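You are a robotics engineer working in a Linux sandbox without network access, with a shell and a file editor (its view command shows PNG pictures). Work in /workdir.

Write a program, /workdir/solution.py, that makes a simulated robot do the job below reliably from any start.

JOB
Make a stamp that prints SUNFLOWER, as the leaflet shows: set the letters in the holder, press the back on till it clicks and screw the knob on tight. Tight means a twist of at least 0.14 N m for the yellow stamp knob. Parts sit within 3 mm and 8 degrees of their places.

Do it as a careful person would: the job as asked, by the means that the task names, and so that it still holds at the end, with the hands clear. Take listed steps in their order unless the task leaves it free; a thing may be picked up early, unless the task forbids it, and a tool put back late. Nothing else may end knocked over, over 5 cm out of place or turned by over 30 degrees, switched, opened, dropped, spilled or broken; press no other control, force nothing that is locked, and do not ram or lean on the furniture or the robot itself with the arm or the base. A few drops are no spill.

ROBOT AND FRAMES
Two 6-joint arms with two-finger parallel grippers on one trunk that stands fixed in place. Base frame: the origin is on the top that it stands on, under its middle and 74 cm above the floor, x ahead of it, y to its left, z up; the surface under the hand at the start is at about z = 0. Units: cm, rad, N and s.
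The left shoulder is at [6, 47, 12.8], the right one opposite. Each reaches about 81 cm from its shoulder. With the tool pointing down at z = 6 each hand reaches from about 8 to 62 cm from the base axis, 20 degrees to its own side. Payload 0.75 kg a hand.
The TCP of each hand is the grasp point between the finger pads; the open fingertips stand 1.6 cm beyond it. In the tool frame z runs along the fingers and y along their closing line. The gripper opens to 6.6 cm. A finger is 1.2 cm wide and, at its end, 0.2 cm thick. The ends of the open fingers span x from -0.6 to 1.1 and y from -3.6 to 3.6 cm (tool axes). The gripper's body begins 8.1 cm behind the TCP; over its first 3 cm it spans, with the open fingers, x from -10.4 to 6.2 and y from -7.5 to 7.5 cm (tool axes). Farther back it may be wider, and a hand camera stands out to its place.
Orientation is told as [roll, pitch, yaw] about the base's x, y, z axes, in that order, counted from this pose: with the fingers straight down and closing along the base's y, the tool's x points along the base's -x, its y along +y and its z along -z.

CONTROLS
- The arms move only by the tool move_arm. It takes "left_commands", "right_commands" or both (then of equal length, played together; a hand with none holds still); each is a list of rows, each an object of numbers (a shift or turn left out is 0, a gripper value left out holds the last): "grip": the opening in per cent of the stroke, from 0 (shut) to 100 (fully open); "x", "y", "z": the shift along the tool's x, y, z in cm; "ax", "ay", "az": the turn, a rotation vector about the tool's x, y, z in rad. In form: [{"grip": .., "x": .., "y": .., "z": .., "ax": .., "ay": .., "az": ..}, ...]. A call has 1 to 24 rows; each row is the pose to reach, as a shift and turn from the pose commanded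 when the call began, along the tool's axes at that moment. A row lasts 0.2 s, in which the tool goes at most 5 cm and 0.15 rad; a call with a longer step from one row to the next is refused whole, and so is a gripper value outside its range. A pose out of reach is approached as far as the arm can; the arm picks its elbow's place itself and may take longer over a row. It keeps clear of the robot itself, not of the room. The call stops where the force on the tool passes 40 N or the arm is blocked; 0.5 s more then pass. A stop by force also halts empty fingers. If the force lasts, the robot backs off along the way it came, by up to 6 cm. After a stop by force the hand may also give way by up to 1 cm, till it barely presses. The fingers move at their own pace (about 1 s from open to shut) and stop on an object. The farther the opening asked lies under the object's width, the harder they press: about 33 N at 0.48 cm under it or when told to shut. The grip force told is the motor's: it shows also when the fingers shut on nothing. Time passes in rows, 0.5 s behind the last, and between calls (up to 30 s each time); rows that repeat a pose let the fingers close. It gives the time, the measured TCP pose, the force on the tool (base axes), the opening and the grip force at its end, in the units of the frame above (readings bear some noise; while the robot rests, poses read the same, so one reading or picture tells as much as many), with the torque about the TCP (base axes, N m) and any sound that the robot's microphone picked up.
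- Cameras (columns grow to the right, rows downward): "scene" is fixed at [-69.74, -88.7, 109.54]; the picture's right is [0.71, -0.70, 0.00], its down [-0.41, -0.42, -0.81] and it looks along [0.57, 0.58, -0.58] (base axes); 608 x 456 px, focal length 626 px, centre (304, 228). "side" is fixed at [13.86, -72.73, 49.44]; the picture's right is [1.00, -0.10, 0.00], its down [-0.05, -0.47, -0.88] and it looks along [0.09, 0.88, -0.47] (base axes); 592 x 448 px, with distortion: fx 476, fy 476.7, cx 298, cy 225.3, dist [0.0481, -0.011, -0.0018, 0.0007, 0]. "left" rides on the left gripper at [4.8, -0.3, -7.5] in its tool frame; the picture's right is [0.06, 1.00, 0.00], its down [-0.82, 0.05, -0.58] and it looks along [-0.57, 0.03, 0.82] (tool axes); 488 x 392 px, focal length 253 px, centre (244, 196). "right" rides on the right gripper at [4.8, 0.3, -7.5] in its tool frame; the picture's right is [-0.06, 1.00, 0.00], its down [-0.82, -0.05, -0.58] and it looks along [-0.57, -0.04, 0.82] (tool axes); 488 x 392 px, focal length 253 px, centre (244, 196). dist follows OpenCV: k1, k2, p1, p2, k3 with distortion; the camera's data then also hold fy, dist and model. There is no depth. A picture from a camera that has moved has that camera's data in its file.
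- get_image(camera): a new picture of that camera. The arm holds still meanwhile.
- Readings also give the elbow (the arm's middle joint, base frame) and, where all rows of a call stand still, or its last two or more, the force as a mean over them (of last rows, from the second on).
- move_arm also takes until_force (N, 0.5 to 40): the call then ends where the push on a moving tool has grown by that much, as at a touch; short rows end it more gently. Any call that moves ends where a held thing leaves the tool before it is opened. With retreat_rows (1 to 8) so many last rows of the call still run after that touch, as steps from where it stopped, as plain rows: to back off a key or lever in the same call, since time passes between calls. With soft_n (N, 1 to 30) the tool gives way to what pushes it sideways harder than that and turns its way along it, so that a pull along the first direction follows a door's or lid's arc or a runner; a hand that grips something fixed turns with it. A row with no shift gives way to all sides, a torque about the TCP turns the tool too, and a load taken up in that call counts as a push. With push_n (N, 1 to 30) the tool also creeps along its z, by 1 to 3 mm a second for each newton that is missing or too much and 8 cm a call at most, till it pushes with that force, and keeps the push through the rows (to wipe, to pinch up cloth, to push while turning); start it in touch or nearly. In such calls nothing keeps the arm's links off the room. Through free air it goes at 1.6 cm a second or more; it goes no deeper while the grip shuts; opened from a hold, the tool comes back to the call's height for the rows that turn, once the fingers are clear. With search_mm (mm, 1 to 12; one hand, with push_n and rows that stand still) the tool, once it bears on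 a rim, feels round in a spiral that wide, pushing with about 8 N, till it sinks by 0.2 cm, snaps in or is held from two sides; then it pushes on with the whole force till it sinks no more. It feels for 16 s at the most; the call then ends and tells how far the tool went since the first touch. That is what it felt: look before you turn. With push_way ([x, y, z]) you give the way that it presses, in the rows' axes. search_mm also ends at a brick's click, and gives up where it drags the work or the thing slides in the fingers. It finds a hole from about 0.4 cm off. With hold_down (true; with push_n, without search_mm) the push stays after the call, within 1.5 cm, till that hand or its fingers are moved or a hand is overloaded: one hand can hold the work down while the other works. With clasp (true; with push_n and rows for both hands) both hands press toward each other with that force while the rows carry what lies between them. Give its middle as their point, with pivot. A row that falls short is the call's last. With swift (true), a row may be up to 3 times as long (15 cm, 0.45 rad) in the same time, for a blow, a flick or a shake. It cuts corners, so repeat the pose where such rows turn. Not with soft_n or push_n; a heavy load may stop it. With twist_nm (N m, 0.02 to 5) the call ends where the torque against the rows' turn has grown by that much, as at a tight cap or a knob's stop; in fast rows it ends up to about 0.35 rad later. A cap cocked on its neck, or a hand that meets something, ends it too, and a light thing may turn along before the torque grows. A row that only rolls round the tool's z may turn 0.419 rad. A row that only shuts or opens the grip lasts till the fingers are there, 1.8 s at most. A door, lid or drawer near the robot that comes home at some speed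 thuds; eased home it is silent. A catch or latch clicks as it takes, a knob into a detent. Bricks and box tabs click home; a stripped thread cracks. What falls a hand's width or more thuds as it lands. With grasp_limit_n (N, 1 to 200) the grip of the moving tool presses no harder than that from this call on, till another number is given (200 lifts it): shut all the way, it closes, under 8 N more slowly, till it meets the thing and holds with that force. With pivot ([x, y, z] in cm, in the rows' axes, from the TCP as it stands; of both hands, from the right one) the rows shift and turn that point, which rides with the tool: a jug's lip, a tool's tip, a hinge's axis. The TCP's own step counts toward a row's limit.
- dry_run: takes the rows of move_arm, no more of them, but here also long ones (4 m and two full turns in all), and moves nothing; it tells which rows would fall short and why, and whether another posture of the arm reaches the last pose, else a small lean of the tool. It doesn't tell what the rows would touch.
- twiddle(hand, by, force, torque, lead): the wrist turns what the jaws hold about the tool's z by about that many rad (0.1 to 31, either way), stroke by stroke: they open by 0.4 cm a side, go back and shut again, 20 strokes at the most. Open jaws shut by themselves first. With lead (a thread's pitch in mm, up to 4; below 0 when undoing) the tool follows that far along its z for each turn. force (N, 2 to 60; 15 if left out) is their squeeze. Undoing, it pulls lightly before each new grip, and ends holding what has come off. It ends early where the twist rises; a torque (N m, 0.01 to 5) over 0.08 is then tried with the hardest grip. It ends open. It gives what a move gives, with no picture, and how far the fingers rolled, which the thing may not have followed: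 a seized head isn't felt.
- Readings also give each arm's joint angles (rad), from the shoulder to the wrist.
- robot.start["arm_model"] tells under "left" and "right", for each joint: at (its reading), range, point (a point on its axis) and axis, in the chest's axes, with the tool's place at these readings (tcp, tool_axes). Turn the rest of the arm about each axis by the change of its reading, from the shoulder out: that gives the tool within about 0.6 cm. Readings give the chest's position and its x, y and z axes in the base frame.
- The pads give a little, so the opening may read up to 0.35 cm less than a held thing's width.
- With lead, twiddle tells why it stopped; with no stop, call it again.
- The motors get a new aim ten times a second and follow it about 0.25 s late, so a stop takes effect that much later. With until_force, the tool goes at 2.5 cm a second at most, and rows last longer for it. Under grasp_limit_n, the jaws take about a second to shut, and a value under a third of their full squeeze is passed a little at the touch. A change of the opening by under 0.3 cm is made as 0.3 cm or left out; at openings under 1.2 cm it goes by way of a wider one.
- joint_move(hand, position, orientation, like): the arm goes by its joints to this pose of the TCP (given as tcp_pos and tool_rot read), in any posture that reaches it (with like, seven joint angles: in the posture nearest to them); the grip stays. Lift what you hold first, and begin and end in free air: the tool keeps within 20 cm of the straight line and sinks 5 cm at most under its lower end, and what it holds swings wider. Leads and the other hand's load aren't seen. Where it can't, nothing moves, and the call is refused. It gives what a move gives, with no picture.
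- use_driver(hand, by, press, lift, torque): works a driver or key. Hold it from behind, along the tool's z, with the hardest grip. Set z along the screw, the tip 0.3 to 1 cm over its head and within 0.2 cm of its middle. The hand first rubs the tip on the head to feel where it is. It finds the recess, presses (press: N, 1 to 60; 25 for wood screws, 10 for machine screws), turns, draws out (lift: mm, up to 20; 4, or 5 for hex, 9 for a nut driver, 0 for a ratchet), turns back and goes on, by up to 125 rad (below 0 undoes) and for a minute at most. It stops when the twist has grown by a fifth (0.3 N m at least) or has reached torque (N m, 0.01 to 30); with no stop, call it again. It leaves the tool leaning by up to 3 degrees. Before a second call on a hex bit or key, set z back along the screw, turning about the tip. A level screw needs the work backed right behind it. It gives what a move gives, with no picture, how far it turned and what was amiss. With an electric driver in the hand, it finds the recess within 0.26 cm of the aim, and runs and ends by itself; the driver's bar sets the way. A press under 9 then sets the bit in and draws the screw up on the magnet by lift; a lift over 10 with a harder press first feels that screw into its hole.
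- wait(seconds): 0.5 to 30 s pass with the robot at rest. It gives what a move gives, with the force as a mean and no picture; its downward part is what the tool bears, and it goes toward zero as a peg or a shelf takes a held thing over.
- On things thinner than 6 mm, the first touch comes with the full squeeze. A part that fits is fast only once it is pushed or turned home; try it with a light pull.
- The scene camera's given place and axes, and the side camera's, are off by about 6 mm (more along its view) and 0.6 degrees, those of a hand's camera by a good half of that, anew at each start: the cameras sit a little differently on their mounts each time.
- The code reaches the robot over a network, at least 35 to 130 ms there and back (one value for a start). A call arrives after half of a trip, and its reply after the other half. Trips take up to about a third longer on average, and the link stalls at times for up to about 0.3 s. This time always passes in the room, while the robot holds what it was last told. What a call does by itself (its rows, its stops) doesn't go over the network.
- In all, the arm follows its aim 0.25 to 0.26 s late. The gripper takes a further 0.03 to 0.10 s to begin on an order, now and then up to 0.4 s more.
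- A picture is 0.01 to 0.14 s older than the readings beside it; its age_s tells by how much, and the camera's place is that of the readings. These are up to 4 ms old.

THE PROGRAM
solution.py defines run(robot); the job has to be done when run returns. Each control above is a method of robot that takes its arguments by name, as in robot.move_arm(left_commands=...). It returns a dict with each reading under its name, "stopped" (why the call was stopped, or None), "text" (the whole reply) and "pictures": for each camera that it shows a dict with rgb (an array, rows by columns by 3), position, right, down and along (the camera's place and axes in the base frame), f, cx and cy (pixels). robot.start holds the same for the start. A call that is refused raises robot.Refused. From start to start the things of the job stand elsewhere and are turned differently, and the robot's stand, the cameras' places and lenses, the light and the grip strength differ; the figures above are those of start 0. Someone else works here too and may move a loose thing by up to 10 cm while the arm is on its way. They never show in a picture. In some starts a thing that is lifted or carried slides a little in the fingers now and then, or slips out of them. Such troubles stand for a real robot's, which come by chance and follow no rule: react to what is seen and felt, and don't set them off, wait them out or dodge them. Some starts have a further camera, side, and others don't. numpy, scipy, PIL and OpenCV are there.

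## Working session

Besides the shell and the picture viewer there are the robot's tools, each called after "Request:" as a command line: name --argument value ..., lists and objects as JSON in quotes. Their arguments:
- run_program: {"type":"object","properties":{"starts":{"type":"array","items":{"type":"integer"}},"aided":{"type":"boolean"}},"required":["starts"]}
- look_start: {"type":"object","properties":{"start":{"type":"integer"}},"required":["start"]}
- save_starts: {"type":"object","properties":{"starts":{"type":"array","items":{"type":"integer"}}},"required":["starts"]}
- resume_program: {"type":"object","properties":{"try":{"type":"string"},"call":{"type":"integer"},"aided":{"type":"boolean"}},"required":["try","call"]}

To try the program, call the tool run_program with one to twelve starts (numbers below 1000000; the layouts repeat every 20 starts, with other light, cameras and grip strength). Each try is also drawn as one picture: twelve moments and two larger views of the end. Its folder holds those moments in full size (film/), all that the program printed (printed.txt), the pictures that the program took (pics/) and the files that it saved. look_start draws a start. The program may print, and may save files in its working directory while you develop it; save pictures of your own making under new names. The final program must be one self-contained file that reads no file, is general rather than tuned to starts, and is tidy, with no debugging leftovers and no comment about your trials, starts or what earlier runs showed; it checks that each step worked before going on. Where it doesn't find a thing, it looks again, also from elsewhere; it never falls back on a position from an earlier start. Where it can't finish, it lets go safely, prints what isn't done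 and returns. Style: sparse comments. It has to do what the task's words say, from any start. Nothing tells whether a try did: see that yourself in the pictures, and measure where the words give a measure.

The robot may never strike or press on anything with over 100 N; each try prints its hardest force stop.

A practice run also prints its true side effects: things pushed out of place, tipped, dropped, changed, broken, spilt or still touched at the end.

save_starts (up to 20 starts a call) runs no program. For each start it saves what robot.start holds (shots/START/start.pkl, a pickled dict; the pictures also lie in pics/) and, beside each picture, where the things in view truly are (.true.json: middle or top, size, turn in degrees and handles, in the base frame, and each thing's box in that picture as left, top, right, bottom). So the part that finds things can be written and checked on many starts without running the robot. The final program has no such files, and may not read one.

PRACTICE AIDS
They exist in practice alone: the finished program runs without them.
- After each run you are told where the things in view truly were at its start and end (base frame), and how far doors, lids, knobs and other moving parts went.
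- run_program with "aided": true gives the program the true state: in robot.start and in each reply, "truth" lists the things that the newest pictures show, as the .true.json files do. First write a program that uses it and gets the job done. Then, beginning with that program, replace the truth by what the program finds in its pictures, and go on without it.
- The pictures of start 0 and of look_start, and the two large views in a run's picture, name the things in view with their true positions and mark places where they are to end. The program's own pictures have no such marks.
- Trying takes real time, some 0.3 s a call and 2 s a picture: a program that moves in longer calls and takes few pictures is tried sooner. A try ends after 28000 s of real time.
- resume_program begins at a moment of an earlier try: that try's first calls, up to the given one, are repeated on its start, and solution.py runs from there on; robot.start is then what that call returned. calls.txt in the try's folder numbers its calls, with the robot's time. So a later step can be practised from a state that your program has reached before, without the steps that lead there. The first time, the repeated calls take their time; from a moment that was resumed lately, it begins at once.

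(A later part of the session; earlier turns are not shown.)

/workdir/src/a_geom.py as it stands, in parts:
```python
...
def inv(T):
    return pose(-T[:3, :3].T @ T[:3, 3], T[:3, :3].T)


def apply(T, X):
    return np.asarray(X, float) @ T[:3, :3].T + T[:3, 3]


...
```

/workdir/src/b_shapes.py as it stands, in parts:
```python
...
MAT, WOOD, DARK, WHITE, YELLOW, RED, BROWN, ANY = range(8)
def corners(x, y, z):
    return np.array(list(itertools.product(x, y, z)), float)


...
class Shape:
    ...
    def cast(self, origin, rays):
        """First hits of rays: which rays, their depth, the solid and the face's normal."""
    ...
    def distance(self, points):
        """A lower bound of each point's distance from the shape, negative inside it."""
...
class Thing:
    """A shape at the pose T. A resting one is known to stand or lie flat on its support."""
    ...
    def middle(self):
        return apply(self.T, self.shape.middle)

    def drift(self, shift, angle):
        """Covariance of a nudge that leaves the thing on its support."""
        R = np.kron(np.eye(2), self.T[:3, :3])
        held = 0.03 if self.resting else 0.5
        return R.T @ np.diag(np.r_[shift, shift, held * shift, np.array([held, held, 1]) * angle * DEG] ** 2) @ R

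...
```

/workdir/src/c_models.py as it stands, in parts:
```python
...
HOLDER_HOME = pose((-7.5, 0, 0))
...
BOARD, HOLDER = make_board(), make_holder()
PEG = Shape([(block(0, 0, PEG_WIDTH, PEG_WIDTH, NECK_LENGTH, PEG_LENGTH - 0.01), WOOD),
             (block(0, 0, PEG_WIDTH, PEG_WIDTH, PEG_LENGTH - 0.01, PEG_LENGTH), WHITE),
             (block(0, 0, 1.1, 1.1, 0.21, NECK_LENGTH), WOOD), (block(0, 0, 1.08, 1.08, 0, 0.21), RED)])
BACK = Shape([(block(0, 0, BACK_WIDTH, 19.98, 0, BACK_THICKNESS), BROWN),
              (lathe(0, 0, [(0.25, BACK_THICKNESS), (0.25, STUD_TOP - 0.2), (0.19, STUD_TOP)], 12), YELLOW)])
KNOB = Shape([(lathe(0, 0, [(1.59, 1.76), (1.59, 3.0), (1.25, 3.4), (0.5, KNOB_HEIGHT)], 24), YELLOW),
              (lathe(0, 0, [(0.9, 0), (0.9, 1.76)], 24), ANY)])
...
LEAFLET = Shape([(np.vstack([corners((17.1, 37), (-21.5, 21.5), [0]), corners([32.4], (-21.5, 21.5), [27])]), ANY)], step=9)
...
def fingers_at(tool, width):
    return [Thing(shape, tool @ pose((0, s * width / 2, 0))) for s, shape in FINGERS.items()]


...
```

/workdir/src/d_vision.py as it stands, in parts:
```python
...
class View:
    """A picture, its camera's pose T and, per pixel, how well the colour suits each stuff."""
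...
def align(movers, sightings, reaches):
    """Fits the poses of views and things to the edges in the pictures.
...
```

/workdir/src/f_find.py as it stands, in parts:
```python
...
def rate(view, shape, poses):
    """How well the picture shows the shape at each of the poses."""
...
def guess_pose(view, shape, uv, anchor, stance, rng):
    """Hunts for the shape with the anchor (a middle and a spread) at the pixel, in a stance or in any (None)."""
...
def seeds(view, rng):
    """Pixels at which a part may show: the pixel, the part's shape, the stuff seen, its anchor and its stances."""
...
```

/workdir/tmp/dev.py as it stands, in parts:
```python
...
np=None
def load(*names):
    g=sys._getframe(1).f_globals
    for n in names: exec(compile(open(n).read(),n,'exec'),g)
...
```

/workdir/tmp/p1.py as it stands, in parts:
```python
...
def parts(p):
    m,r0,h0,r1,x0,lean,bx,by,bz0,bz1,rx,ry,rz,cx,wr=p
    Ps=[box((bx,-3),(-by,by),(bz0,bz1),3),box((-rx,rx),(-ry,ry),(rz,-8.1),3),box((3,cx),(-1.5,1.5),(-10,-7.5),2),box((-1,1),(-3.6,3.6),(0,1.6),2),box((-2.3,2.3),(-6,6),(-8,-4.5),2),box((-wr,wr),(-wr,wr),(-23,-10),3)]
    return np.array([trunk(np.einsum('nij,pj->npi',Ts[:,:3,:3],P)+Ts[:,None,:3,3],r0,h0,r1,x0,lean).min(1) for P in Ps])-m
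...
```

```bash
cd /workdir; cat src/f_find.py; cat tmp/lab.py tmp/dev.py tmp/build.py tmp/ml.py
```

```text
# ---------------------------------------------------------- finding things

def find_board(pictures):
    """The board's pose in the base frame: the rectangle that holds most mat and least table."""
    x, y = np.meshgrid(np.arange(-20, 90, 0.5), np.arange(-80, 80, 0.5))
    votes = np.zeros(x.shape, np.float32)
    for name, picture in pictures.items():
        view = View(picture)
        uv, depth = view.project(np.dstack([x, y, np.full_like(x, MAT_TOP)]))
        vote = sample(view.suits[..., MAT] - view.suits[..., WOOD], uv) * (view.inside(uv) & (depth > 1))
        votes += vote * (0.3 if name in ('left', 'right') else 1)
    best = (-np.inf, None)
    for yaw in np.arange(-20, 21, 2) * DEG:
        M = cv2.getRotationMatrix2D((110, 160), yaw / DEG, 1)
        score = cv2.blur(cv2.warpAffine(votes, M, votes.shape[::-1]), [int(2 * s) + 1 for s in BOARD_SIZE])
        _, top, _, at = cv2.minMaxLoc(score)
        u, v = cv2.invertAffineTransform(M) @ (*at, 1)
        best = max(best, (top * (1 - 0.3 * abs(yaw)), (u / 2 - 20, v / 2 - 80, 0, yaw)))
    return flat(*best[1])


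def draw_glyph(strokes):
    image = np.zeros((200, 200), np.uint8)
    cv2.polylines(image, [np.int32(np.array(s) * [40, -40] + 100) for s in strokes], False, 255, 16)
    return cv2.resize(image, (50, 50), interpolation=cv2.INTER_AREA) / 255


INK = np.array([draw_glyph(strokes) for strokes in GLYPHS.values()])
# Each printed face: its middle, right and up in the peg's frame, and half the letter's height.
PRINTS = (((0, 0, PEG_LENGTH), -EY, EX, 0.325), ((-PEG_WIDTH / 2, 0, 3.3), -EY, EZ, 0.41))


def read_peg(view, peg, scene):
    """Weighs each letter and quarter turn by the label and the side print, and turns the peg's frame to the best."""
    spots = corners(np.linspace(-1.75, 1.75, 15), np.linspace(-1.6, 1.6, 13), [0])[:, :2]
    things = [peg] + [t for t in scene if t is not peg] + view.hand()
    for quarter, (middle, right, up, size) in itertools.product(range(4), PRINTS):
        face = peg.T @ spin(quarter * np.pi / 2 * EZ) @ pose(middle, np.c_[right, up, np.cross(right, up)])
        eye = apply(inv(face), view.T[:3, 3])
        pixels = (view.f / norm(eye)) ** 2 * eye[2] / norm(eye)
        if eye[2] < 0.3 * norm(eye) or pixels < 25:
            continue
        inner = spots[abs(spots[:, 0]) * size < 0.6]
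        uv, depth = view.project(apply(face, np.c_[inner * size, 0 * inner[:, 0]]))
        seen, which, _, _ = view.cast(uv, things)
        clear = view.inside(uv) & (which == 0) & (abs(seen - depth) < 0.1)
        if clear.mean() < 0.7:
            continue
        rays = view.rays(uv[clear, None] + 1.1 * corners((-1, 0, 1), (-1, 0, 1), [0])[:, :2]) @ face[:3, :3]
        at = (eye - rays * eye[2] / rays[..., 2:])[..., :2] / size
        column, row = np.clip(at * [10, -10] + 25, 0, 49).astype(int).transpose(2, 0, 1)
        drawn = np.log(1 - 0.93 * INK[:, row, column].mean(2)) / GAMMA
        trend = np.linalg.qr(np.c_[inner[clear], np.ones(clear.sum())])[0]
        shade = sample(view.colour, uv[clear]).mean(1)
        shade, drawn = shade - trend @ (trend.T @ shade), drawn - drawn @ trend @ trend.T
        depth = np.clip(drawn @ shade / (drawn ** 2).sum(1), 0.6, 1.6)
        left = ((shade - depth[:, None] * drawn) ** 2).mean(1)
        peg.ink[:, quarter] += min(pixels / 10, 12) * np.log(((shade ** 2).mean() + 0.002) / (left + 0.002))
    quarter = peg.ink.max(0).argmax()
    R = turn(quarter * np.pi / 2 * EZ)
    peg.T, peg.ink = peg.T @ pose(R=R), np.roll(peg.ink, -quarter, 1)
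    peg.doubt = np.kron(np.eye(2), R).T @ peg.doubt @ np.kron(np.eye(2), R)


SIDES = unit(np.array([(np.cos(2.39996 * i), np.sin(2.39996 * i), z / np.sqrt(1 - z * z))
                       for i, z in enumerate(np.linspace(-0.993, 0.993, 140))]))


@functools.cache
def probes(shape):
    """For each side that the shape may be seen from: points on its edges and faces, with weights."""
    thing, rng, rows = Thing(shape, np.eye(4)), np.random.default_rng(0), []
    view = View({'rgb': np.zeros((4, 4, 3)), 'position': 0 * EZ, 'right': EX, 'down': EY, 'along': EZ,
                 'f': 700, 'cx': 200, 'cy': 200})
    view.size = np.array([400, 400])
    for side in SIDES:
        right = unit(np.cross(side, EZ))
        view.T = pose(shape.middle + 40 * side, np.c_[right, np.cross(-side, right), -side])
        edges = visible_edges(view, thing, [], 2.0)
        chosen = np.linspace(0, len(edges.points) - 1, 40).astype(int)
        uv = rng.uniform(-1, 1, (1500, 2)) * shape.radius * 18 + 200
        depth, which, stuff, _ = view.cast(uv, [thing])
        count = np.bincount(stuff[which == 0], minlength=ANY + 1) * (np.arange(ANY + 1) != ANY)
        chance = np.cumsum(((which == 0) / np.sqrt(np.maximum(count, 1))[stuff])[np.argsort(stuff)])
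        faces = np.argsort(stuff)[np.searchsorted(chance, (np.arange(20) + 0.5) / 20 * chance[-1])]
        rows.append((np.r_[edges.points[chosen], view.T[:3, 3] + view.rays(uv[faces]) * depth[faces, None]],
                     edges.across[chosen] @ view.T[:3, :2].T, stuff[faces], len(edges.points)))
    points, across, stuff, length = map(np.array, zip(*rows))
    return points, across, stuff, np.sqrt(length / length.max())


@functools.lru_cache(1)
def contours(view):
    """Per pixel: the structure tensor of the colours, and whether the fingers leave it free."""
    gx, gy = (cv2.Sobel(view.colour, cv2.CV_32F, *d) / 8 for d in ((1, 0), (0, 1)))
    tensor = cv2.GaussianBlur(np.dstack([(gx * gx).mean(2), (gx * gy).mean(2), (gy * gy).mean(2)]), (0, 0), 0.9)
    free = np.zeros(tensor.shape[:2], np.float32)
    free[2:-2, 2:-2] = 1
    for finger in view.hand():
        for vertices, _ in finger.shape.solids:
            uv = view.project(apply(finger.T, vertices))[0]
            cv2.fillConvexPoly(free, cv2.convexHull(np.int32(uv.clip(-9999, 9999))), 0)
    return np.dstack([tensor, cv2.erode(free, np.ones((3, 3)))])


def rate(view, shape, poses):
    """How well the picture shows the shape at each of the poses."""
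    points, across, stuff, weight = probes(shape)
    D = inv(view.T) @ poses
    R = D[:, :3, :3]
    side = ((-np.einsum('nji,nj->ni', R, D[:, :3, 3]) - shape.middle) @ SIDES.T).argmax(1)
    c = points[side] @ R.transpose(0, 2, 1) + D[:, None, :3, 3]
    rays = c[..., :2] / np.maximum(c[..., 2:], 0.1)
    uv = (rays * view.f + view.centre).clip(-9, 999)
    xx, xy, yy, free = sample(contours(view), uv).transpose(2, 0, 1)
    n = unit((across[side] @ R.transpose(0, 2, 1))[..., :2])
    over = (xx[:, :40] * n[..., 0] ** 2 + 2 * xy[:, :40] * n[..., 0] * n[..., 1] + yy[:, :40] * n[..., 1] ** 2).clip(0)
    strength = (np.sqrt(over) - np.sqrt(((xx + yy)[:, :40] - over).clip(0))).clip(0)
    suit = np.take_along_axis(view.suit(uv[:, 40:]), stuff[side][..., None], 2)[..., 0]
    return (np.c_[strength / (strength + 0.025) - 0.25, suit - 0.65] * free).sum(1) * weight[side]


def hunt(view, shape, poses, shake, rounds=(1, 0.6, 0.35)):
    """The best pose that comes of rating the given ones and shaking the best of them."""
    for scale in rounds:
        best = poses[np.argsort(-rate(view, shape, poses))[:25]]
        poses = np.r_[best, shake(np.repeat(best, 24, 0), scale)]
    return poses[rate(view, shape, poses).argmax()]


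def turns(vectors):
    T = np.tile(np.eye(4), (len(vectors), 1, 1))
    T[:, :3, :3] = Rotation.from_rotvec(vectors).as_matrix()
    return T


def guess_pose(view, shape, uv, anchor, stance, rng):
    """Hunts for the shape with the anchor (a middle and a spread) at the pixel, in a stance or in any (None)."""
    eye, n = view.T[:3, 3], 1200 if stance is not None and shape is not BACK else 5000
    rough = np.zeros(3) if stance is not None else np.ones(3)

    def lowest(poses):
        corner = shape.vertices[(poses[:, 2, :3] @ shape.vertices.T).argmin(1)]
        return np.einsum('nij,nj->ni', poses[:, :3, :3], corner) + poses[:, :3, 3]

    def lower(poses, level):
        ray = poses[:, :3, :3] @ shape.middle + poses[:, :3, 3] - eye
        poses[:, :3, 3] += ray * ((level - lowest(poses)[:, 2]) / np.minimum(ray[:, 2], -1))[:, None]
        return poses

    def supported(poses):
        middle, low = poses[:, :3, :3] @ shape.middle + poses[:, :3, 3], lowest(poses)
        if stance is None:
            return poses[low[:, 2] > ground(low) - 0.01]
        racked = in_rack(middle) & (shape is PEG) & (poses[:, 2, 2] > 0.9)
        return poses[abs(low[:, 2] - np.where(racked, RACK_Z - NECK_LENGTH, ground(middle))) < 0.01]

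    def shake(poses, scale):
        level, middle = lowest(poses)[:, 2], poses[:, :3, :3] @ shape.middle + poses[:, :3, 3]
        angles = rng.normal(size=(len(poses), 3)) * scale * 0.3 / shape.radius * np.maximum(rough, EZ)
        moved = turns(angles) @ poses
        moved[:, :3, 3] = middle + rng.normal(size=middle.shape) * 0.15 * scale - moved[:, :3, :3] @ shape.middle
        return supported(lower(moved, level))

    level = rng.choice([0, MAT_TOP] + [RACK_Z - NECK_LENGTH] * (shape is PEG), n)
    poses = turns(rng.uniform(0, 2 * np.pi, (n, 1)) * EZ)
    if stance is not None:
        poses = poses @ spin(stance * EY)
    elif shape is BACK:
        poses = poses @ turns(rng.normal(size=(n, 3)) * (0.06, 0.2, 0))
    else:
        rolls = rng.normal(size=(n, 1)) * rng.choice([0.03, 0.4], (n, 1))
        poses = poses @ turns(rng.uniform(0, 2.3, (n, 1)) * EY) @ turns(rolls * EZ)
    if stance is None:
        level = np.where(rng.random(n) < 0.7, level, rng.choice([REST_Z, RACK_Z, RIM_Z, POST_Z], n))
    held = np.einsum('nij,nj->ni', poses[:, :3, :3], anchor[0] + rng.uniform(-1, 1, (n, 3)) * anchor[1])
    height = level + held[:, 2] - lowest(poses)[:, 2]
    poses[:, :3, 3] = view.at_height(uv, height[:, None]) - held
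    poses = supported(poses)
    return hunt(view, shape, poses, shake, (1, 0.6, 0.35) if stance is not None else (1.5, 1, 1, 0.6, 0.6, 0.35)) if len(poses) else None


def blobs(view, mask, height, least, most):
    """Middles of the mask's patches whose area, seen at that height, lies between least and most."""
    _, _, stats, middles = cv2.connectedComponentsWithStats(np.uint8(mask & (contours(view)[..., 3] > 0)))
    far = norm(view.at_height(middles[1:], height) - view.T[:3, 3], axis=1)
    area = stats[1:, cv2.CC_STAT_AREA] * (far / view.f) ** 2
    return middles[1:][(area > least) & (area < most) & (stats[1:, cv2.CC_STAT_AREA] > 2)]


def seeds(view, rng):
    """Pixels at which a part may show: the pixel, the part's shape, the stuff seen, its anchor and its stances."""
    red, green, blue = view.colour.transpose(2, 0, 1)
    white = cv2.morphologyEx(np.uint8((abs(red - blue) < 0.19) & (abs(red - green) < 0.11) & (green > 4.75)),
                             cv2.MORPH_CLOSE, np.ones((3, 3))) > 0
    for uv in blobs(view, white, 5, 0.5, 4):
        yield uv, PEG, WHITE, ((0, 0, PEG_LENGTH), (0.25, 0.25, 0)), (0, np.pi / 2)
    for uv in blobs(view, green - blue > 0.75, 3.5, 2, 20):
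        yield uv, KNOB, YELLOW, ((0, 0, 2.6), (0.6, 0.6, 0.6)), (0, np.pi / 2, np.pi)
    rows, columns = np.nonzero(cv2.erode(np.uint8(view.suits[..., BROWN] > 0.8), np.ones((7, 7))))
    for i in rng.permutation(len(rows))[:25]:
        yield np.array([columns[i], rows[i]], float), BACK, BROWN, ((0, 0, BACK_THICKNESS), (1, 9.5, 0)), (0,)
    redness = red - green
    for uv in blobs(view, (redness > 0.3) & (redness > cv2.blur(redness, (13, 13)) + 0.12), 1.5, 0.04, 2):
        yield uv, PEG, RED, ((0, 0, 0.1), (0.5, 0.5, 0.1)), (np.pi / 2, 0)


import pickle,time,sys
LOG=[]; OUT=open('log.txt','w')
def say(*a): print(*[np.round(x,3).tolist() if isinstance(x,(np.ndarray,float)) else x for x in a],file=OUT,flush=True)
def truth(reply): return {t['name']:t for t in reply.get('truth',[])} if not isinstance(reply.get('truth'),dict) else {t['name']:t for t in reply['truth']['things']}
class Spy:
    def __init__(s,r): s.r=r; s.start=r.start; s.Refused=r.Refused; s.n=0; s.f=open('texts.txt','w')
    def __getattr__(s,k):
        def call(**a):
            r=getattr(s.r,k)(**a); s.n+=1
            t=[l for l in r['text'].split('\n') if not l.startswith(('left_','right_','chest','left joints','right joints'))]
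            print(s.n,k,{x:y for x,y in a.items() if 'commands' not in x},' | '.join(t)[:600],file=s.f,flush=True); return r
        return call
class Lab:
    def __init__(s,robot):
        s.r=robot=Spy(robot); s.tr=truth(robot.start); s.B=np.r_[s.tr['stamp board']['centre'][:2],0]
        s.board=Thing('board',BOARD,np.eye(4)); s.holder=Thing('holder',HOLDER,HOLDER_HOME); s.things=[]; s.rng=np.random.default_rng(0)
        s.arms={h:Arm(robot,h,pose(-s.B)) for h in('left','right')}
    def where(s,n):
        t=s.tr[n]; return np.array(t['centre'])-s.B,(t['yaw']+90)*DEG
    def look(s,a,tag=''):
        rep=s.r.get_image(camera=a.side); s.tr.update(truth(rep)); v=View(rep['pictures'][a.side]); v.fingers=fingers_at(inv(a.mount),a.width)
        T,J,C=a.expected_camera(); v.T=T; before=a.tool()
        if np.trace(C[:3,:3])>.3: v.T=search_pose(v,s.board,C,s.rng)
        sc=[s.board,s.holder]+s.things; mv=[(v,T,np.linalg.inv(C)),(s.holder,HOLDER_HOME,sigmas((.05,.05,.01),(.1,.5,.3)))]
        if a.load: a.load.T=v.T@inv(a.mount)@a.grip
        align(mv[:1],[(v,t,sc) for t in sc[:2]],(8,5) if np.trace(C[:3,:3])>.1 else (4,))
        if a.load: a.load.T=v.T@inv(a.mount)@a.grip
        mv+=[(t,t.T,sigmas(.2,2) if t is a.load else sigmas((.2,.2,.01),(.1,.1,3))) for t in s.things]
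        H,sh=align(mv,[(v,t,sc) for t in sc],(5,3,2,1.5))
        ok=sh[0,0]>.35 and sh[0,1]>80
        if ok: a.learn(v.T,T,J,C)
        if a.load: a.grip=inv(a.tool())@a.load.T
        say('look',len(LOG),tag,ok,sh.ravel().round(2),'moved',(gap(before,a.tool())*[10,10,10,1000,1000,1000]).round(1),'holder',(gap(HOLDER_HOME,s.holder.T)*[10,10,10,1000,1000,1000]).round(1))
        LOG.append(dict(side=a.side,tag=tag,pic=rep['pictures'][a.side],T=v.T,ok=ok,w=a.width,mount=a.mount,q=a.q,tool=a.tool(),truth=dict(s.tr),things=[(t.name,t.T) for t in sc],B=s.B))
        return v
    def go(s,a,T,grip=None):
        q=a.joints(T)
        if q is None: say('unreachable',T[:3,3]); return False
        ok=a.swing(q,grip); say('go',ok,((a.tool()[:3,3]-T[:3,3])*10).round(1)); return True
    def line(s,a,T,step=1.,grip=None,hold=0):
        ok=a.line(T,step,grip,hold); say('line',ok,((a.tool()[:3,3]-T[:3,3])*10).round(1),a.reply[a.side+'_ft_force']); return ok
    def settle(s,a,T,*k):
        n=s.r.n; a.settle(T,*k); say('settle',s.r.n-n,((a.tool()[:3,3]-T[:3,3])*10).round(1))
    def grip(s,a,w): a.send([a.aim],w); say('grip',a.width,a.reply[a.side+'_finger_force'])
    def save(s): pickle.dump(LOG,open('log.pkl','wb'))
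def toolat(p,yaw,tilt=0): return pose(p,turn(yaw*EZ)@DOWN@turn(tilt*EY))
def run(robot):
    L=Lab(robot)
    try: main(L)
    finally: L.save()
import sys,pickle,json,glob,time
np=None
def load(*names):
    g=sys._getframe(1).f_globals
    for n in names: exec(compile(open(n).read(),n,'exec'),g)
import numpy as np,cv2
np.set_printoptions(precision=3,suppress=True,linewidth=170)
import sys
names=sys.argv[1:]
open('/workdir/solution.py','w').write(''.join(open('/workdir/'+n).read() for n in names))
import sys,pickle,numpy as np,cv2
run,out,sc,cols=sys.argv[1],sys.argv[2],float(sys.argv[3]),int(sys.argv[4])
L=pickle.load(open(f'/workdir/runs/{run}/log.pkl','rb')); ims=[]
for a in sys.argv[5:]:
    e=L[int(a)]; im=cv2.resize(e['pic']['rgb'][::-1,::-1,::-1],None,fx=sc,fy=sc,interpolation=cv2.INTER_CUBIC if sc>1 else cv2.INTER_AREA).copy()
    cv2.putText(im,a+' '+e['tag'],(5,15),0,.5,(0,0,255),1); ims.append(im)
while len(ims)%cols: ims.append(ims[0]*0)
cv2.imwrite(out,np.vstack([np.hstack(ims[i:i+cols]) for i in range(0,len(ims),cols)]))
```

```bash
cd /workdir; cat tmp/c4.py tmp/ov2.py tmp/lay.py; cat tmp/x7.py; python - <<'E'
import pickle
S=pickle.load(open('tmp/starts.pkl','rb'))
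print(len(S), S[0].keys()); print(S[0]['truth'])
E
```

```text
from dev import *
load('src/a_geom.py','src/b_shapes.py','src/c_models.py','src/d_vision.py')
ims=[]
L=pickle.load(open(f'runs/004_start14/log.pkl','rb'))+pickle.load(open('tmp/starts.pkl','rb'))
for e in L:
    v=View(e['pic']); v.T=e['T']; v.fingers=fingers_at(inv(e['mount']),e['w'])
    for n,t in e['truth'].items():
        if 'peg' not in n or t['tilt']<5: continue
        p=np.array(t['centre'])-e['B']; uv,d=v.project(p[None])
        if not v.inside(uv,20).all() or d[0]<1 or (v.cast(uv,v.hand())[1]>=0).any(): continue
        r=int(3.5*253/d[0]); im=cv2.getRectSubPix(e['pic']['rgb'],(2*r,2*r),tuple(uv[0])); im=cv2.resize(im[::-1,::-1,::-1],(200,200),interpolation=cv2.INTER_CUBIC)
        f=np.log(im+8.); rg=f[...,2]-f[...,1]
        cv2.putText(im,f'{n[7]} {d[0]:.0f} {rg.max():.2f}',(3,12),0,.45,(255,0,0)); ims.append(im)
print(len(ims)); ims=ims[:27]
while len(ims)%9: ims.append(ims[0]*0)
cv2.imwrite('tmp/a.png',np.vstack([np.hstack(ims[i:i+9]) for i in range(0,len(ims),9)]))
from dev import *
load('src/a_geom.py','src/b_shapes.py','src/c_models.py','src/d_vision.py')
exec(open('tmp/model0.py').read().split('def fingers')[1].split('\n',1)[1])
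L=pickle.load(open(f'runs/{sys.argv[1]}/log.pkl','rb')); ims=[]; S=2
for i in map(int,sys.argv[2:]):
    e=L[i]; v=View(e['pic']); v.T=e['T']; v.fingers=fingers_at(inv(e['mount']),e['w'])
    sc=[Thing(n,{'board':BOARD,'holder':HOLDER,'back':BACK,'knob':KNOB}.get(n,PEG),T) for n,T in e['things']]
    v.rgb=255*(v.rgb/255)**.7
    im=draw(v,sc,sc,S)
    for f in v.hand():
        for p in v.project(apply(f.T,f.shape.points[f.shape.owner==0]))[0]: cv2.circle(im,tuple(((p+.5)*S).astype(int)),1,(255,0,255),-1)
    ims.append(im[::-1,::-1])
cv2.imwrite('tmp/a.png',np.hstack(ims))
import json,glob,pickle
for s in range(20):
    T={}
    for f in glob.glob(f'shots/{s}/pics/*.true.json'):
        for t in json.load(open(f))['things']: T[t['name']]=t
    d=pickle.load(open(f'shots/{s}/start.pkl','rb'))
    print('==',s,list(d['pictures']),d['left_tcp_pos'],d['right_tcp_pos'],d['chest position'],d['chest axes'][0])
    print('  ','; '.join(f"{n.replace('letter ','').replace(' peg','').replace('stamp ','')} {t['centre'][0]},{t['centre'][1]},{t['centre'][2]} y{t['yaw']:.0f}"+(f" t{t['tilt']}" if t['tilt'] else '') for n,t in sorted(T.items())))

import pickle
def toolat(p,yaw,tilt=0): return pose(p,turn(yaw*EZ)@DOWN@turn(tilt*EY))
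def run(robot):
    arms={h:Arm(robot,h,np.eye(4)) for h in('left','right')}; rng=np.random.default_rng(1); out=[]
    for a in arms.values(): a.jump(a.joints(toolat((34,a.sign*52,28),0)))
    a=arms['left']; a.jump(a.joints(toolat((30,25,20),0)))
    while len(out)<900:
        T=toolat((rng.uniform(7,22),rng.uniform(-8,14),rng.choice([3.5,10,18])),rng.uniform(-np.pi,np.pi),rng.uniform(-.8,.6)); q=a.joints(T)
        if q is None: continue
        V=pose((32-T[0,3],14-T[1,3],14-T[2,3]))@T; qv=a.joints(V)
        if qv is None or abs(qv-q).max()>1.2: continue
        q0=a.q; rows=[dict(zip(('x','y','z','ax','ay','az'),gap(a.aim,X).tolist())) for X in [a.shoulder@forward((q0+qv)/2),V,T]]
        try: r=robot.dry_run(left_commands=rows)['text']
        except robot.Refused as e: r='refused '+str(e)
        out.append((T,q,r))
        if len(out)<5: print(r)
    pickle.dump(out,open('probe.pkl','wb'))
40 dict_keys(['k', 'side', 'pic', 'T', 'mount', 'w', 'truth', 'B', 'share'])
{'letter o peg': {'name': 'letter o peg', 'centre': [45.2, 13.8, 3.1], 'size': [1.5, 1.5, 4.3], 'yaw': 159.0, 'tilt': 0, 'foot_top_z': [0.9, 5.2], 'box': [189, 178, 205, 200]}, 'letter f peg': {'name': 'letter f peg', 'centre': [33.3, 33.3, 3.1], 'size': [1.5, 1.5, 4.3], 'yaw': -78.0, 'tilt': 0, 'foot_top_z': [0.9, 5.2], 'box': [332, 113, 353, 133]}, 'letter s peg': {'name': 'letter s peg', 'centre': [39.5, -11.0, 3.1], 'size': [1.5, 1.5, 4.3], 'yaw': -136.0, 'tilt': 0, 'foot_top_z': [0.9, 5.2], 'box': [2, 131, 37, 153]}, 'letter w peg': {'name': 'letter w peg', 'centre': [31.9, -9.4, 3.1], 'size': [1.5, 1.5, 4.3], 'yaw': 165.0, 'tilt': 0, 'foot_top_z': [0.9, 5.2], 'box': [0, 75, 28, 95]}, 'letter e peg': {'name': 'letter e peg', 'centre': [17.5, 8.4, 2.2], 'size': [1.5, 1.5, 4.3], 'yaw': -113.0, 'tilt':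 0, 'foot_top_z': [0.0, 4.3]}, 'letter r peg': {'name': 'letter r peg', 'centre': [29.5, 27.0, 3.1], 'size': [1.5, 1.5, 4.3], 'yaw': 16.0, 'tilt': 0, 'foot_top_z': [0.9, 5.2], 'box': [292, 79, 310, 98]}, 'letter n peg': {'name': 'letter n peg', 'centre': [19.6, 19.5, 2.2], 'size': [1.5, 1.5, 4.3], 'yaw': -80.0, 'tilt': 0, 'foot_top_z': [0.0, 4.3]}, 'letter l peg': {'name': 'letter l peg', 'centre': [25.0, -0.5, 3.1], 'size': [1.5, 1.5, 4.3], 'yaw': -165.0, 'tilt': 0, 'foot_top_z': [0.9, 5.2], 'box': [45, 14, 84, 34]}, 'letter u peg': {'name': 'letter u peg', 'centre': [17.3, -19.6, 2.2], 'size': [1.5, 1.5, 4.3], 'yaw': 101.0, 'tilt': 0, 'foot_top_z': [0.0, 4.3]}, 'stamp back': {'name': 'stamp back', 'centre': [44.5, -2.8, 2.0], 'size': [20.0, 2.6, 2.1], 'yaw': -91.0, 'tilt': 0, 'foot_top_z': [0.9, 3.0], 'box': [24, 157, 159, 186]}, 'yellow stamp knob': {'name': 'yellow stamp knob', 'centre': [34.3, 6.8, 2.7], 'size': [3.2, 3.2, 3.5], 'yaw': -151.0, 'tilt': 0, 'foot_top_z': [0.9, 4.4], 'box': [129, 100, 156, 127]}, 'letter y peg': {'name': 'letter y peg', 'centre': [33.5, -18.5, 3.3], 'size': [1.5, 1.5, 4.3], 'yaw': -90.0, 'tilt': 0, 'foot_top_z': [1.1, 5.4]}, 'letter a peg': {'name': 'letter a peg', 'centre': [33.5, 24.5, 3.3], 'size': [1.5, 1.5, 4.3], 'yaw': -90.0, 'tilt': 0, 'foot_top_z': [1.1, 5.4], 'box': [269, 110, 284, 129]}, 'letter holder': {'name': 'letter holder', 'centre': [29.0, 3.0, 4.1], 'size': [20.0, 2.6, 4.8], 'yaw': -90.0, 'tilt': 0, 'foot_top_z': [1.7, 6.6], 'box': [1, 47, 190, 88]}, 'letter d peg': {'name': 'letter d peg', 'centre': [26.5, 29.0, 3.3], 'size': [1.5, 1.5, 4.3], 'yaw': -90.0, 'tilt': 0, 'foot_top_z': [1.1, 5.4], 'box': [312, 54, 335, 72]}, 'stamp board': {'name': 'stamp board', 'centre': [36.5, 3.0, 1.4], 'size': [72.0, 32.0, 2.7], 'yaw':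 -90.0, 'tilt': 0, 'foot_top_z': [0.0, 2.7], 'box': [0, 0, 413, 225]}}
```

View /workdir/start0/pics/000_scene.png

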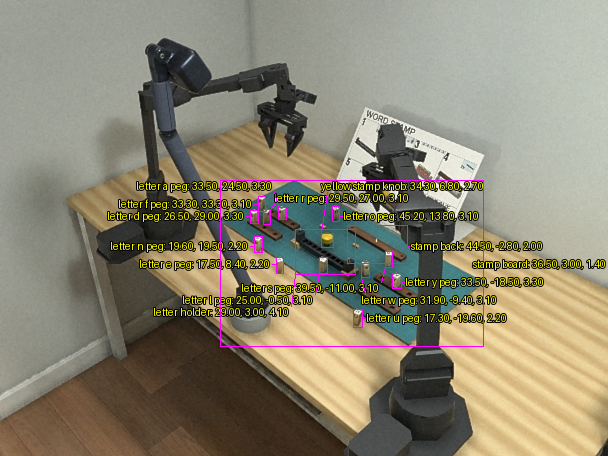

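View /workdir/start0/pics/000_left.png

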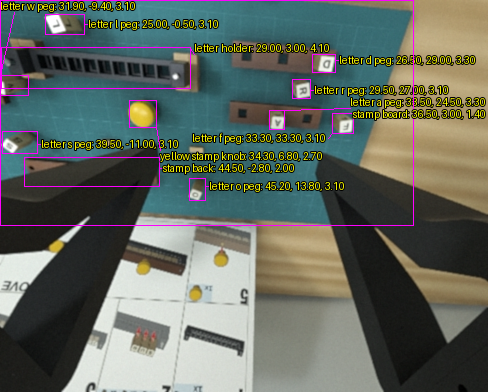

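```bash
cd /workdir; cat > src/g_world.py <<'E'


# --------------------------------------------------------------- the world

class Scene:
    """What is known of the parts on the table."""

    def __init__(self):
        self.board, self.holder = Thing(BOARD, np.eye(4)), Thing(HOLDER, HOLDER_HOME)
        self.leaflet = Thing(LEAFLET, np.eye(4))
        self.parts, self.hints = [], []
        self.rng = np.random.default_rng(0)

    def things(self):
        return [self.board, self.holder] + self.parts

    def overlap(self, part):
        """How deep the part would lie inside another thing."""
        points = apply(part.T, part.shape.points[::5])
        return -min(t.shape.distance(apply(inv(t.T), points)).min() for t in self.things() if t is not part)

    def refit(self, view, part, reaches, shift, angle):
        """Fits a part to the picture. Returns its new doubt, the share of its edges that were found and their number."""
        info = np.linalg.inv(part.doubt + part.drift(shift, angle))
        H, shares = align([(part, part.T, info)], [(view, part, self.things())], reaches)
        return (np.linalg.inv(H), *shares[0])

    def discover(self, view):
        for uv, shape, stuff, anchor, stances in seeds(view, self.rng):
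            things = self.things() + [self.leaflet]
            around = uv + 1.5 * corners((-1, 0, 1), (-1, 0, 1), [0])[:, :2]
            _, which, seen, _ = view.cast(around, things)
            if (which >= 2).any() or (seen == BROWN).any() and stuff == BROWN or (which < 0).any():
                continue
            found = []
            for stance in stances + (None,):
                T = guess_pose(view, shape, uv, anchor, stance, self.rng)
                if T is None:
                    continue
                part = Thing(shape, T, stance is not None)
                part.doubt, part.share, count = self.refit(view, part, (3, 2, 1.5), 0.3, 6)
                score = rate(view, shape, part.T[None])[0]
                found.append((part, count, score, self.overlap(part), stance))
            yield uv, shape, stuff, found
E
cat > tmp/d1.py <<'E'
from dev import *
load('src/a_geom.py','src/b_shapes.py','src/c_models.py','src/d_vision.py','src/f_find.py','src/g_world.py')
def entries(name):
    return pickle.load(open('tmp/starts.pkl' if name=='s' else f'runs/{name}/log.pkl','rb'))
def mkview(e):
    v=View(e['pic']); v.T=e['T']; v.fingers=fingers_at(inv(e['mount']),e['w']); return v
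NAME={PEG:'peg',BACK:'back',KNOB:'knob'}
def nearest(e,p):
    c=[(norm(np.array(t['centre'])-e['B']-p.middle()),n) for n,t in e['truth'].items() if NAME[p.shape] in n]
    return min(c) if c else (99,'')
if __name__=='__main__':
  L=entries(sys.argv[1])
  for i in map(int,sys.argv[2:]):
    e=L[i]; v=mkview(e); S=Scene(); t0=time.time()
    print('==',i)
    for uv,shape,stuff,found in S.discover(v):
        print(NAME[shape],stuff,uv.round(),end=' : ')
        for p,c,s,o,st in found:
            d,n=nearest(e,p)
            print(f"[{'F' if st is None else round(st,1)} sh{p.share:.2f} n{c:.0f} r{s:.1f} o{o:.2f} {n[7:8]} {d:.2f}]",end=' ')
        print()
        if found:
            b=max(found,key=lambda f:f[0].share-(.1 if f[4] is None else 0))
            if b[0].share>.6 and b[3]<.15: S.parts.append(b[0])
    print(time.time()-t0)
E
python tmp/d1.py s 0 1 6
```

```text
== 0
peg 3 [403.  37.] : [0 sh0.02 n1 r-9.8 o-0.00 d 8.67] [1.6 sh0.23 n7 r-0.4 o0.31 d 12.54] [F sh0.17 n7 r5.7 o-0.80 d 11.31] 
peg 3 [179.  53.] : [0 sh0.38 n5 r8.4 o0.47 n 10.96] [1.6 sh1.00 n1 r18.7 o0.54 n 11.45] [F sh0.22 n2 r20.2 o0.47 n 11.33] 
peg 3 [ 7. 62.] : [0 sh0.00 n0 r5.6 o0.58 w 3.61] [1.6 sh0.00 n0 r6.0 o0.61 w 3.13] [F sh0.00 n0 r8.7 o-0.07 w 1.22] 
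peg 3 [145.  60.] : [0 sh0.30 n6 r10.7 o0.24 l 10.03] [1.6 sh0.00 n0 r7.1 o0.18 l 7.02] [F sh1.00 n21 r13.1 o0.08 l 9.66] 
peg 3 [175.  76.] : [0 sh0.00 n0 r15.6 o0.34 n 11.64] [1.6 sh0.00 n0 r9.4 o0.65 n 11.09] [F sh0.00 n0 r15.8 o0.23 n 11.72] 
peg 3 [ 4. 89.] : [0 sh0.56 n9 r8.4 o-0.00 w 0.32] [1.6 sh0.27 n6 r6.9 o0.11 w 3.98] [F sh0.53 n8 r9.1 o-0.06 w 0.33] 
peg 3 [277. 122.] : [0 sh0.96 n26 r23.9 o0.00 a 0.07] [1.6 sh0.29 n2 r7.7 o0.24 a 3.48] [F sh0.91 n21 r23.8 o0.15 a 0.22] 
peg 3 [195. 194.] : [0 sh0.89 n16 r18.9 o-0.00 o 0.06] [1.6 sh0.21 n3 r5.8 o0.00 o 1.60] [F sh1.00 n11 r21.0 o-2.60 o 2.62] 
knob 4 [142. 114.] : [0 sh0.84 n21 r20.7 o0.00 s 0.07] [1.6 sh0.39 n12 r17.2 o-0.00 s 1.48] [3.1 sh0.61 n30 r16.7 o-0.00 s 0.67] [F sh0.88 n21 r18.6 o0.02 s 0.10] 
back 6 [ 45. 165.] : [0 sh0.58 n11 r5.7 o0.00 a 0.10] [F sh0.73 n11 r5.5 o-0.78 a 1.54] 
1.902226448059082
== 1
peg 3 [360.  19.] : [0 sh0.00 n0 r17.6 o0.34 w 4.07] [1.6 sh0.00 n0 r4.1 o0.09 l 4.56] [F sh1.00 n3 r16.2 o0.32 w 3.79] 
peg 3 [97. 76.] : [0 sh0.02 n1 r-7.8 o0.00 y 12.35] [1.6 sh0.16 n7 r1.6 o0.00 y 16.07] [F sh0.49 n33 r7.4 o-4.65 y 13.40] 
peg 3 [214.  89.] : [0 sh0.96 n49 r24.8 o0.00 y 0.06] [1.6 sh0.20 n2 r8.2 o0.32 y 3.71] [F sh0.98 n41 r25.6 o0.32 y 0.20] 
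peg 3 [113. 118.] : [0 sh0.00 n0 r-6.9 o0.00 y 12.57] [1.6 sh0.34 n11 r0.9 o0.32 y 16.97] [F sh0.30 n10 r6.6 o0.06 y 16.96] 
peg 3 [292. 144.] : [0 sh0.90 n36 r24.0 o-0.00 s 0.06] [1.6 sh0.03 n1 r5.0 o-0.00 s 4.23] [F sh0.94 n30 r25.1 o-1.08 s 1.12] 
peg 3 [242. 215.] : [0 sh0.19 n5 r-2.9 o0.00 s 11.39] [1.6 sh0.17 n3 r5.8 o-0.00 s 17.58] [F sh0.17 n2 r9.8 o-4.63 s 13.24] 
knob 4 [475.  77.] : [0 sh0.96 n26 r10.0 o-0.00 s 0.06] [1.6 sh0.68 n13 r8.9 o-0.00 s 0.86] [3.1 sh0.34 n15 r12.2 o-0.00 s 0.40] [F sh1.00 n15 r10.4 o-0.05 s 0.28] 
back 6 [289. 167.] : [0 sh0.78 n46 r14.9 o0.00 a 0.07] [F sh0.84 n49 r14.7 o0.04 a 0.05] 
0.7239718437194824
== 6
peg 3 [246.  14.] : [0 sh0.00 n0 r3.6 o0.00 o 9.16] [1.6 sh0.24 n11 r1.9 o0.00 o 7.20] [F sh0.42 n16 r5.6 o-0.01 o 8.39] 
peg 3 [307.  96.] : [0 sh1.00 n44 r22.8 o0.00 o 0.06] [1.6 sh0.00 n0 r-1.8 o0.00 o 2.86] [F sh1.00 n17 r23.2 o-0.21 o 0.45] 
peg 3 [464. 158.] : [0 sh0.02 n1 r-8.1 o-0.00 f 7.02] [1.6 sh0.45 n10 r2.4 o0.00 f 8.68] [F sh0.22 n4 r11.6 o-0.23 f 9.10] 
knob 4 [67. 43.] : [0 sh0.95 n35 r20.8 o0.00 s 0.07] [1.6 sh0.41 n20 r16.3 o-0.00 s 1.45] [3.1 sh0.64 n50 r16.9 o-0.00 s 0.89] [F sh0.95 n36 r21.9 o-0.06 s 0.54] 
back 6 [253.  56.] : [0 sh0.96 n75 r21.0 o0.00 a 0.07] [F sh0.95 n73 r21.2 o0.15 a 0.07] 
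peg 5 [460.  20.] : [1.6 sh0.10 n3 r9.9 o0.46 a 4.60] [0 sh0.02 n1 r-2.1 o0.24 a 6.24] [F sh0.44 n40 r18.2 o-3.00 a 3.67] 
peg 5 [445.  27.] : [1.6 sh0.13 n4 r11.9 o0.26 a 3.47] [0 sh0.20 n14 r5.3 o0.34 a 4.92] [F sh0.75 n51 r23.1 o0.23 a 1.72] 
0.6432182788848877
```

```bash
cd /workdir; cat > tmp/d2.py <<'E'
from d1 import *
L=entries('s'); ims=[]
for i in map(int,sys.argv[1:]):
    e=L[i]; v=mkview(e)
    red, green, blue = v.colour.transpose(2, 0, 1)
    white = cv2.morphologyEx(np.uint8((abs(red - blue) < 0.19) & (abs(red - green) < 0.11) & (green > 4.75)), cv2.MORPH_CLOSE, np.ones((3, 3))) > 0
    a=e['pic']['rgb'][:260,:,::-1].copy(); b=a.copy(); b[white[:260]]=(255,0,255)
    ims.append(np.hstack([a,b]))
cv2.imwrite('tmp/a.png',cv2.resize(np.vstack(ims),None,fx=1.5,fy=1.5))
E
python tmp/d2.py 0 1 6
```

```text
(no output)
```

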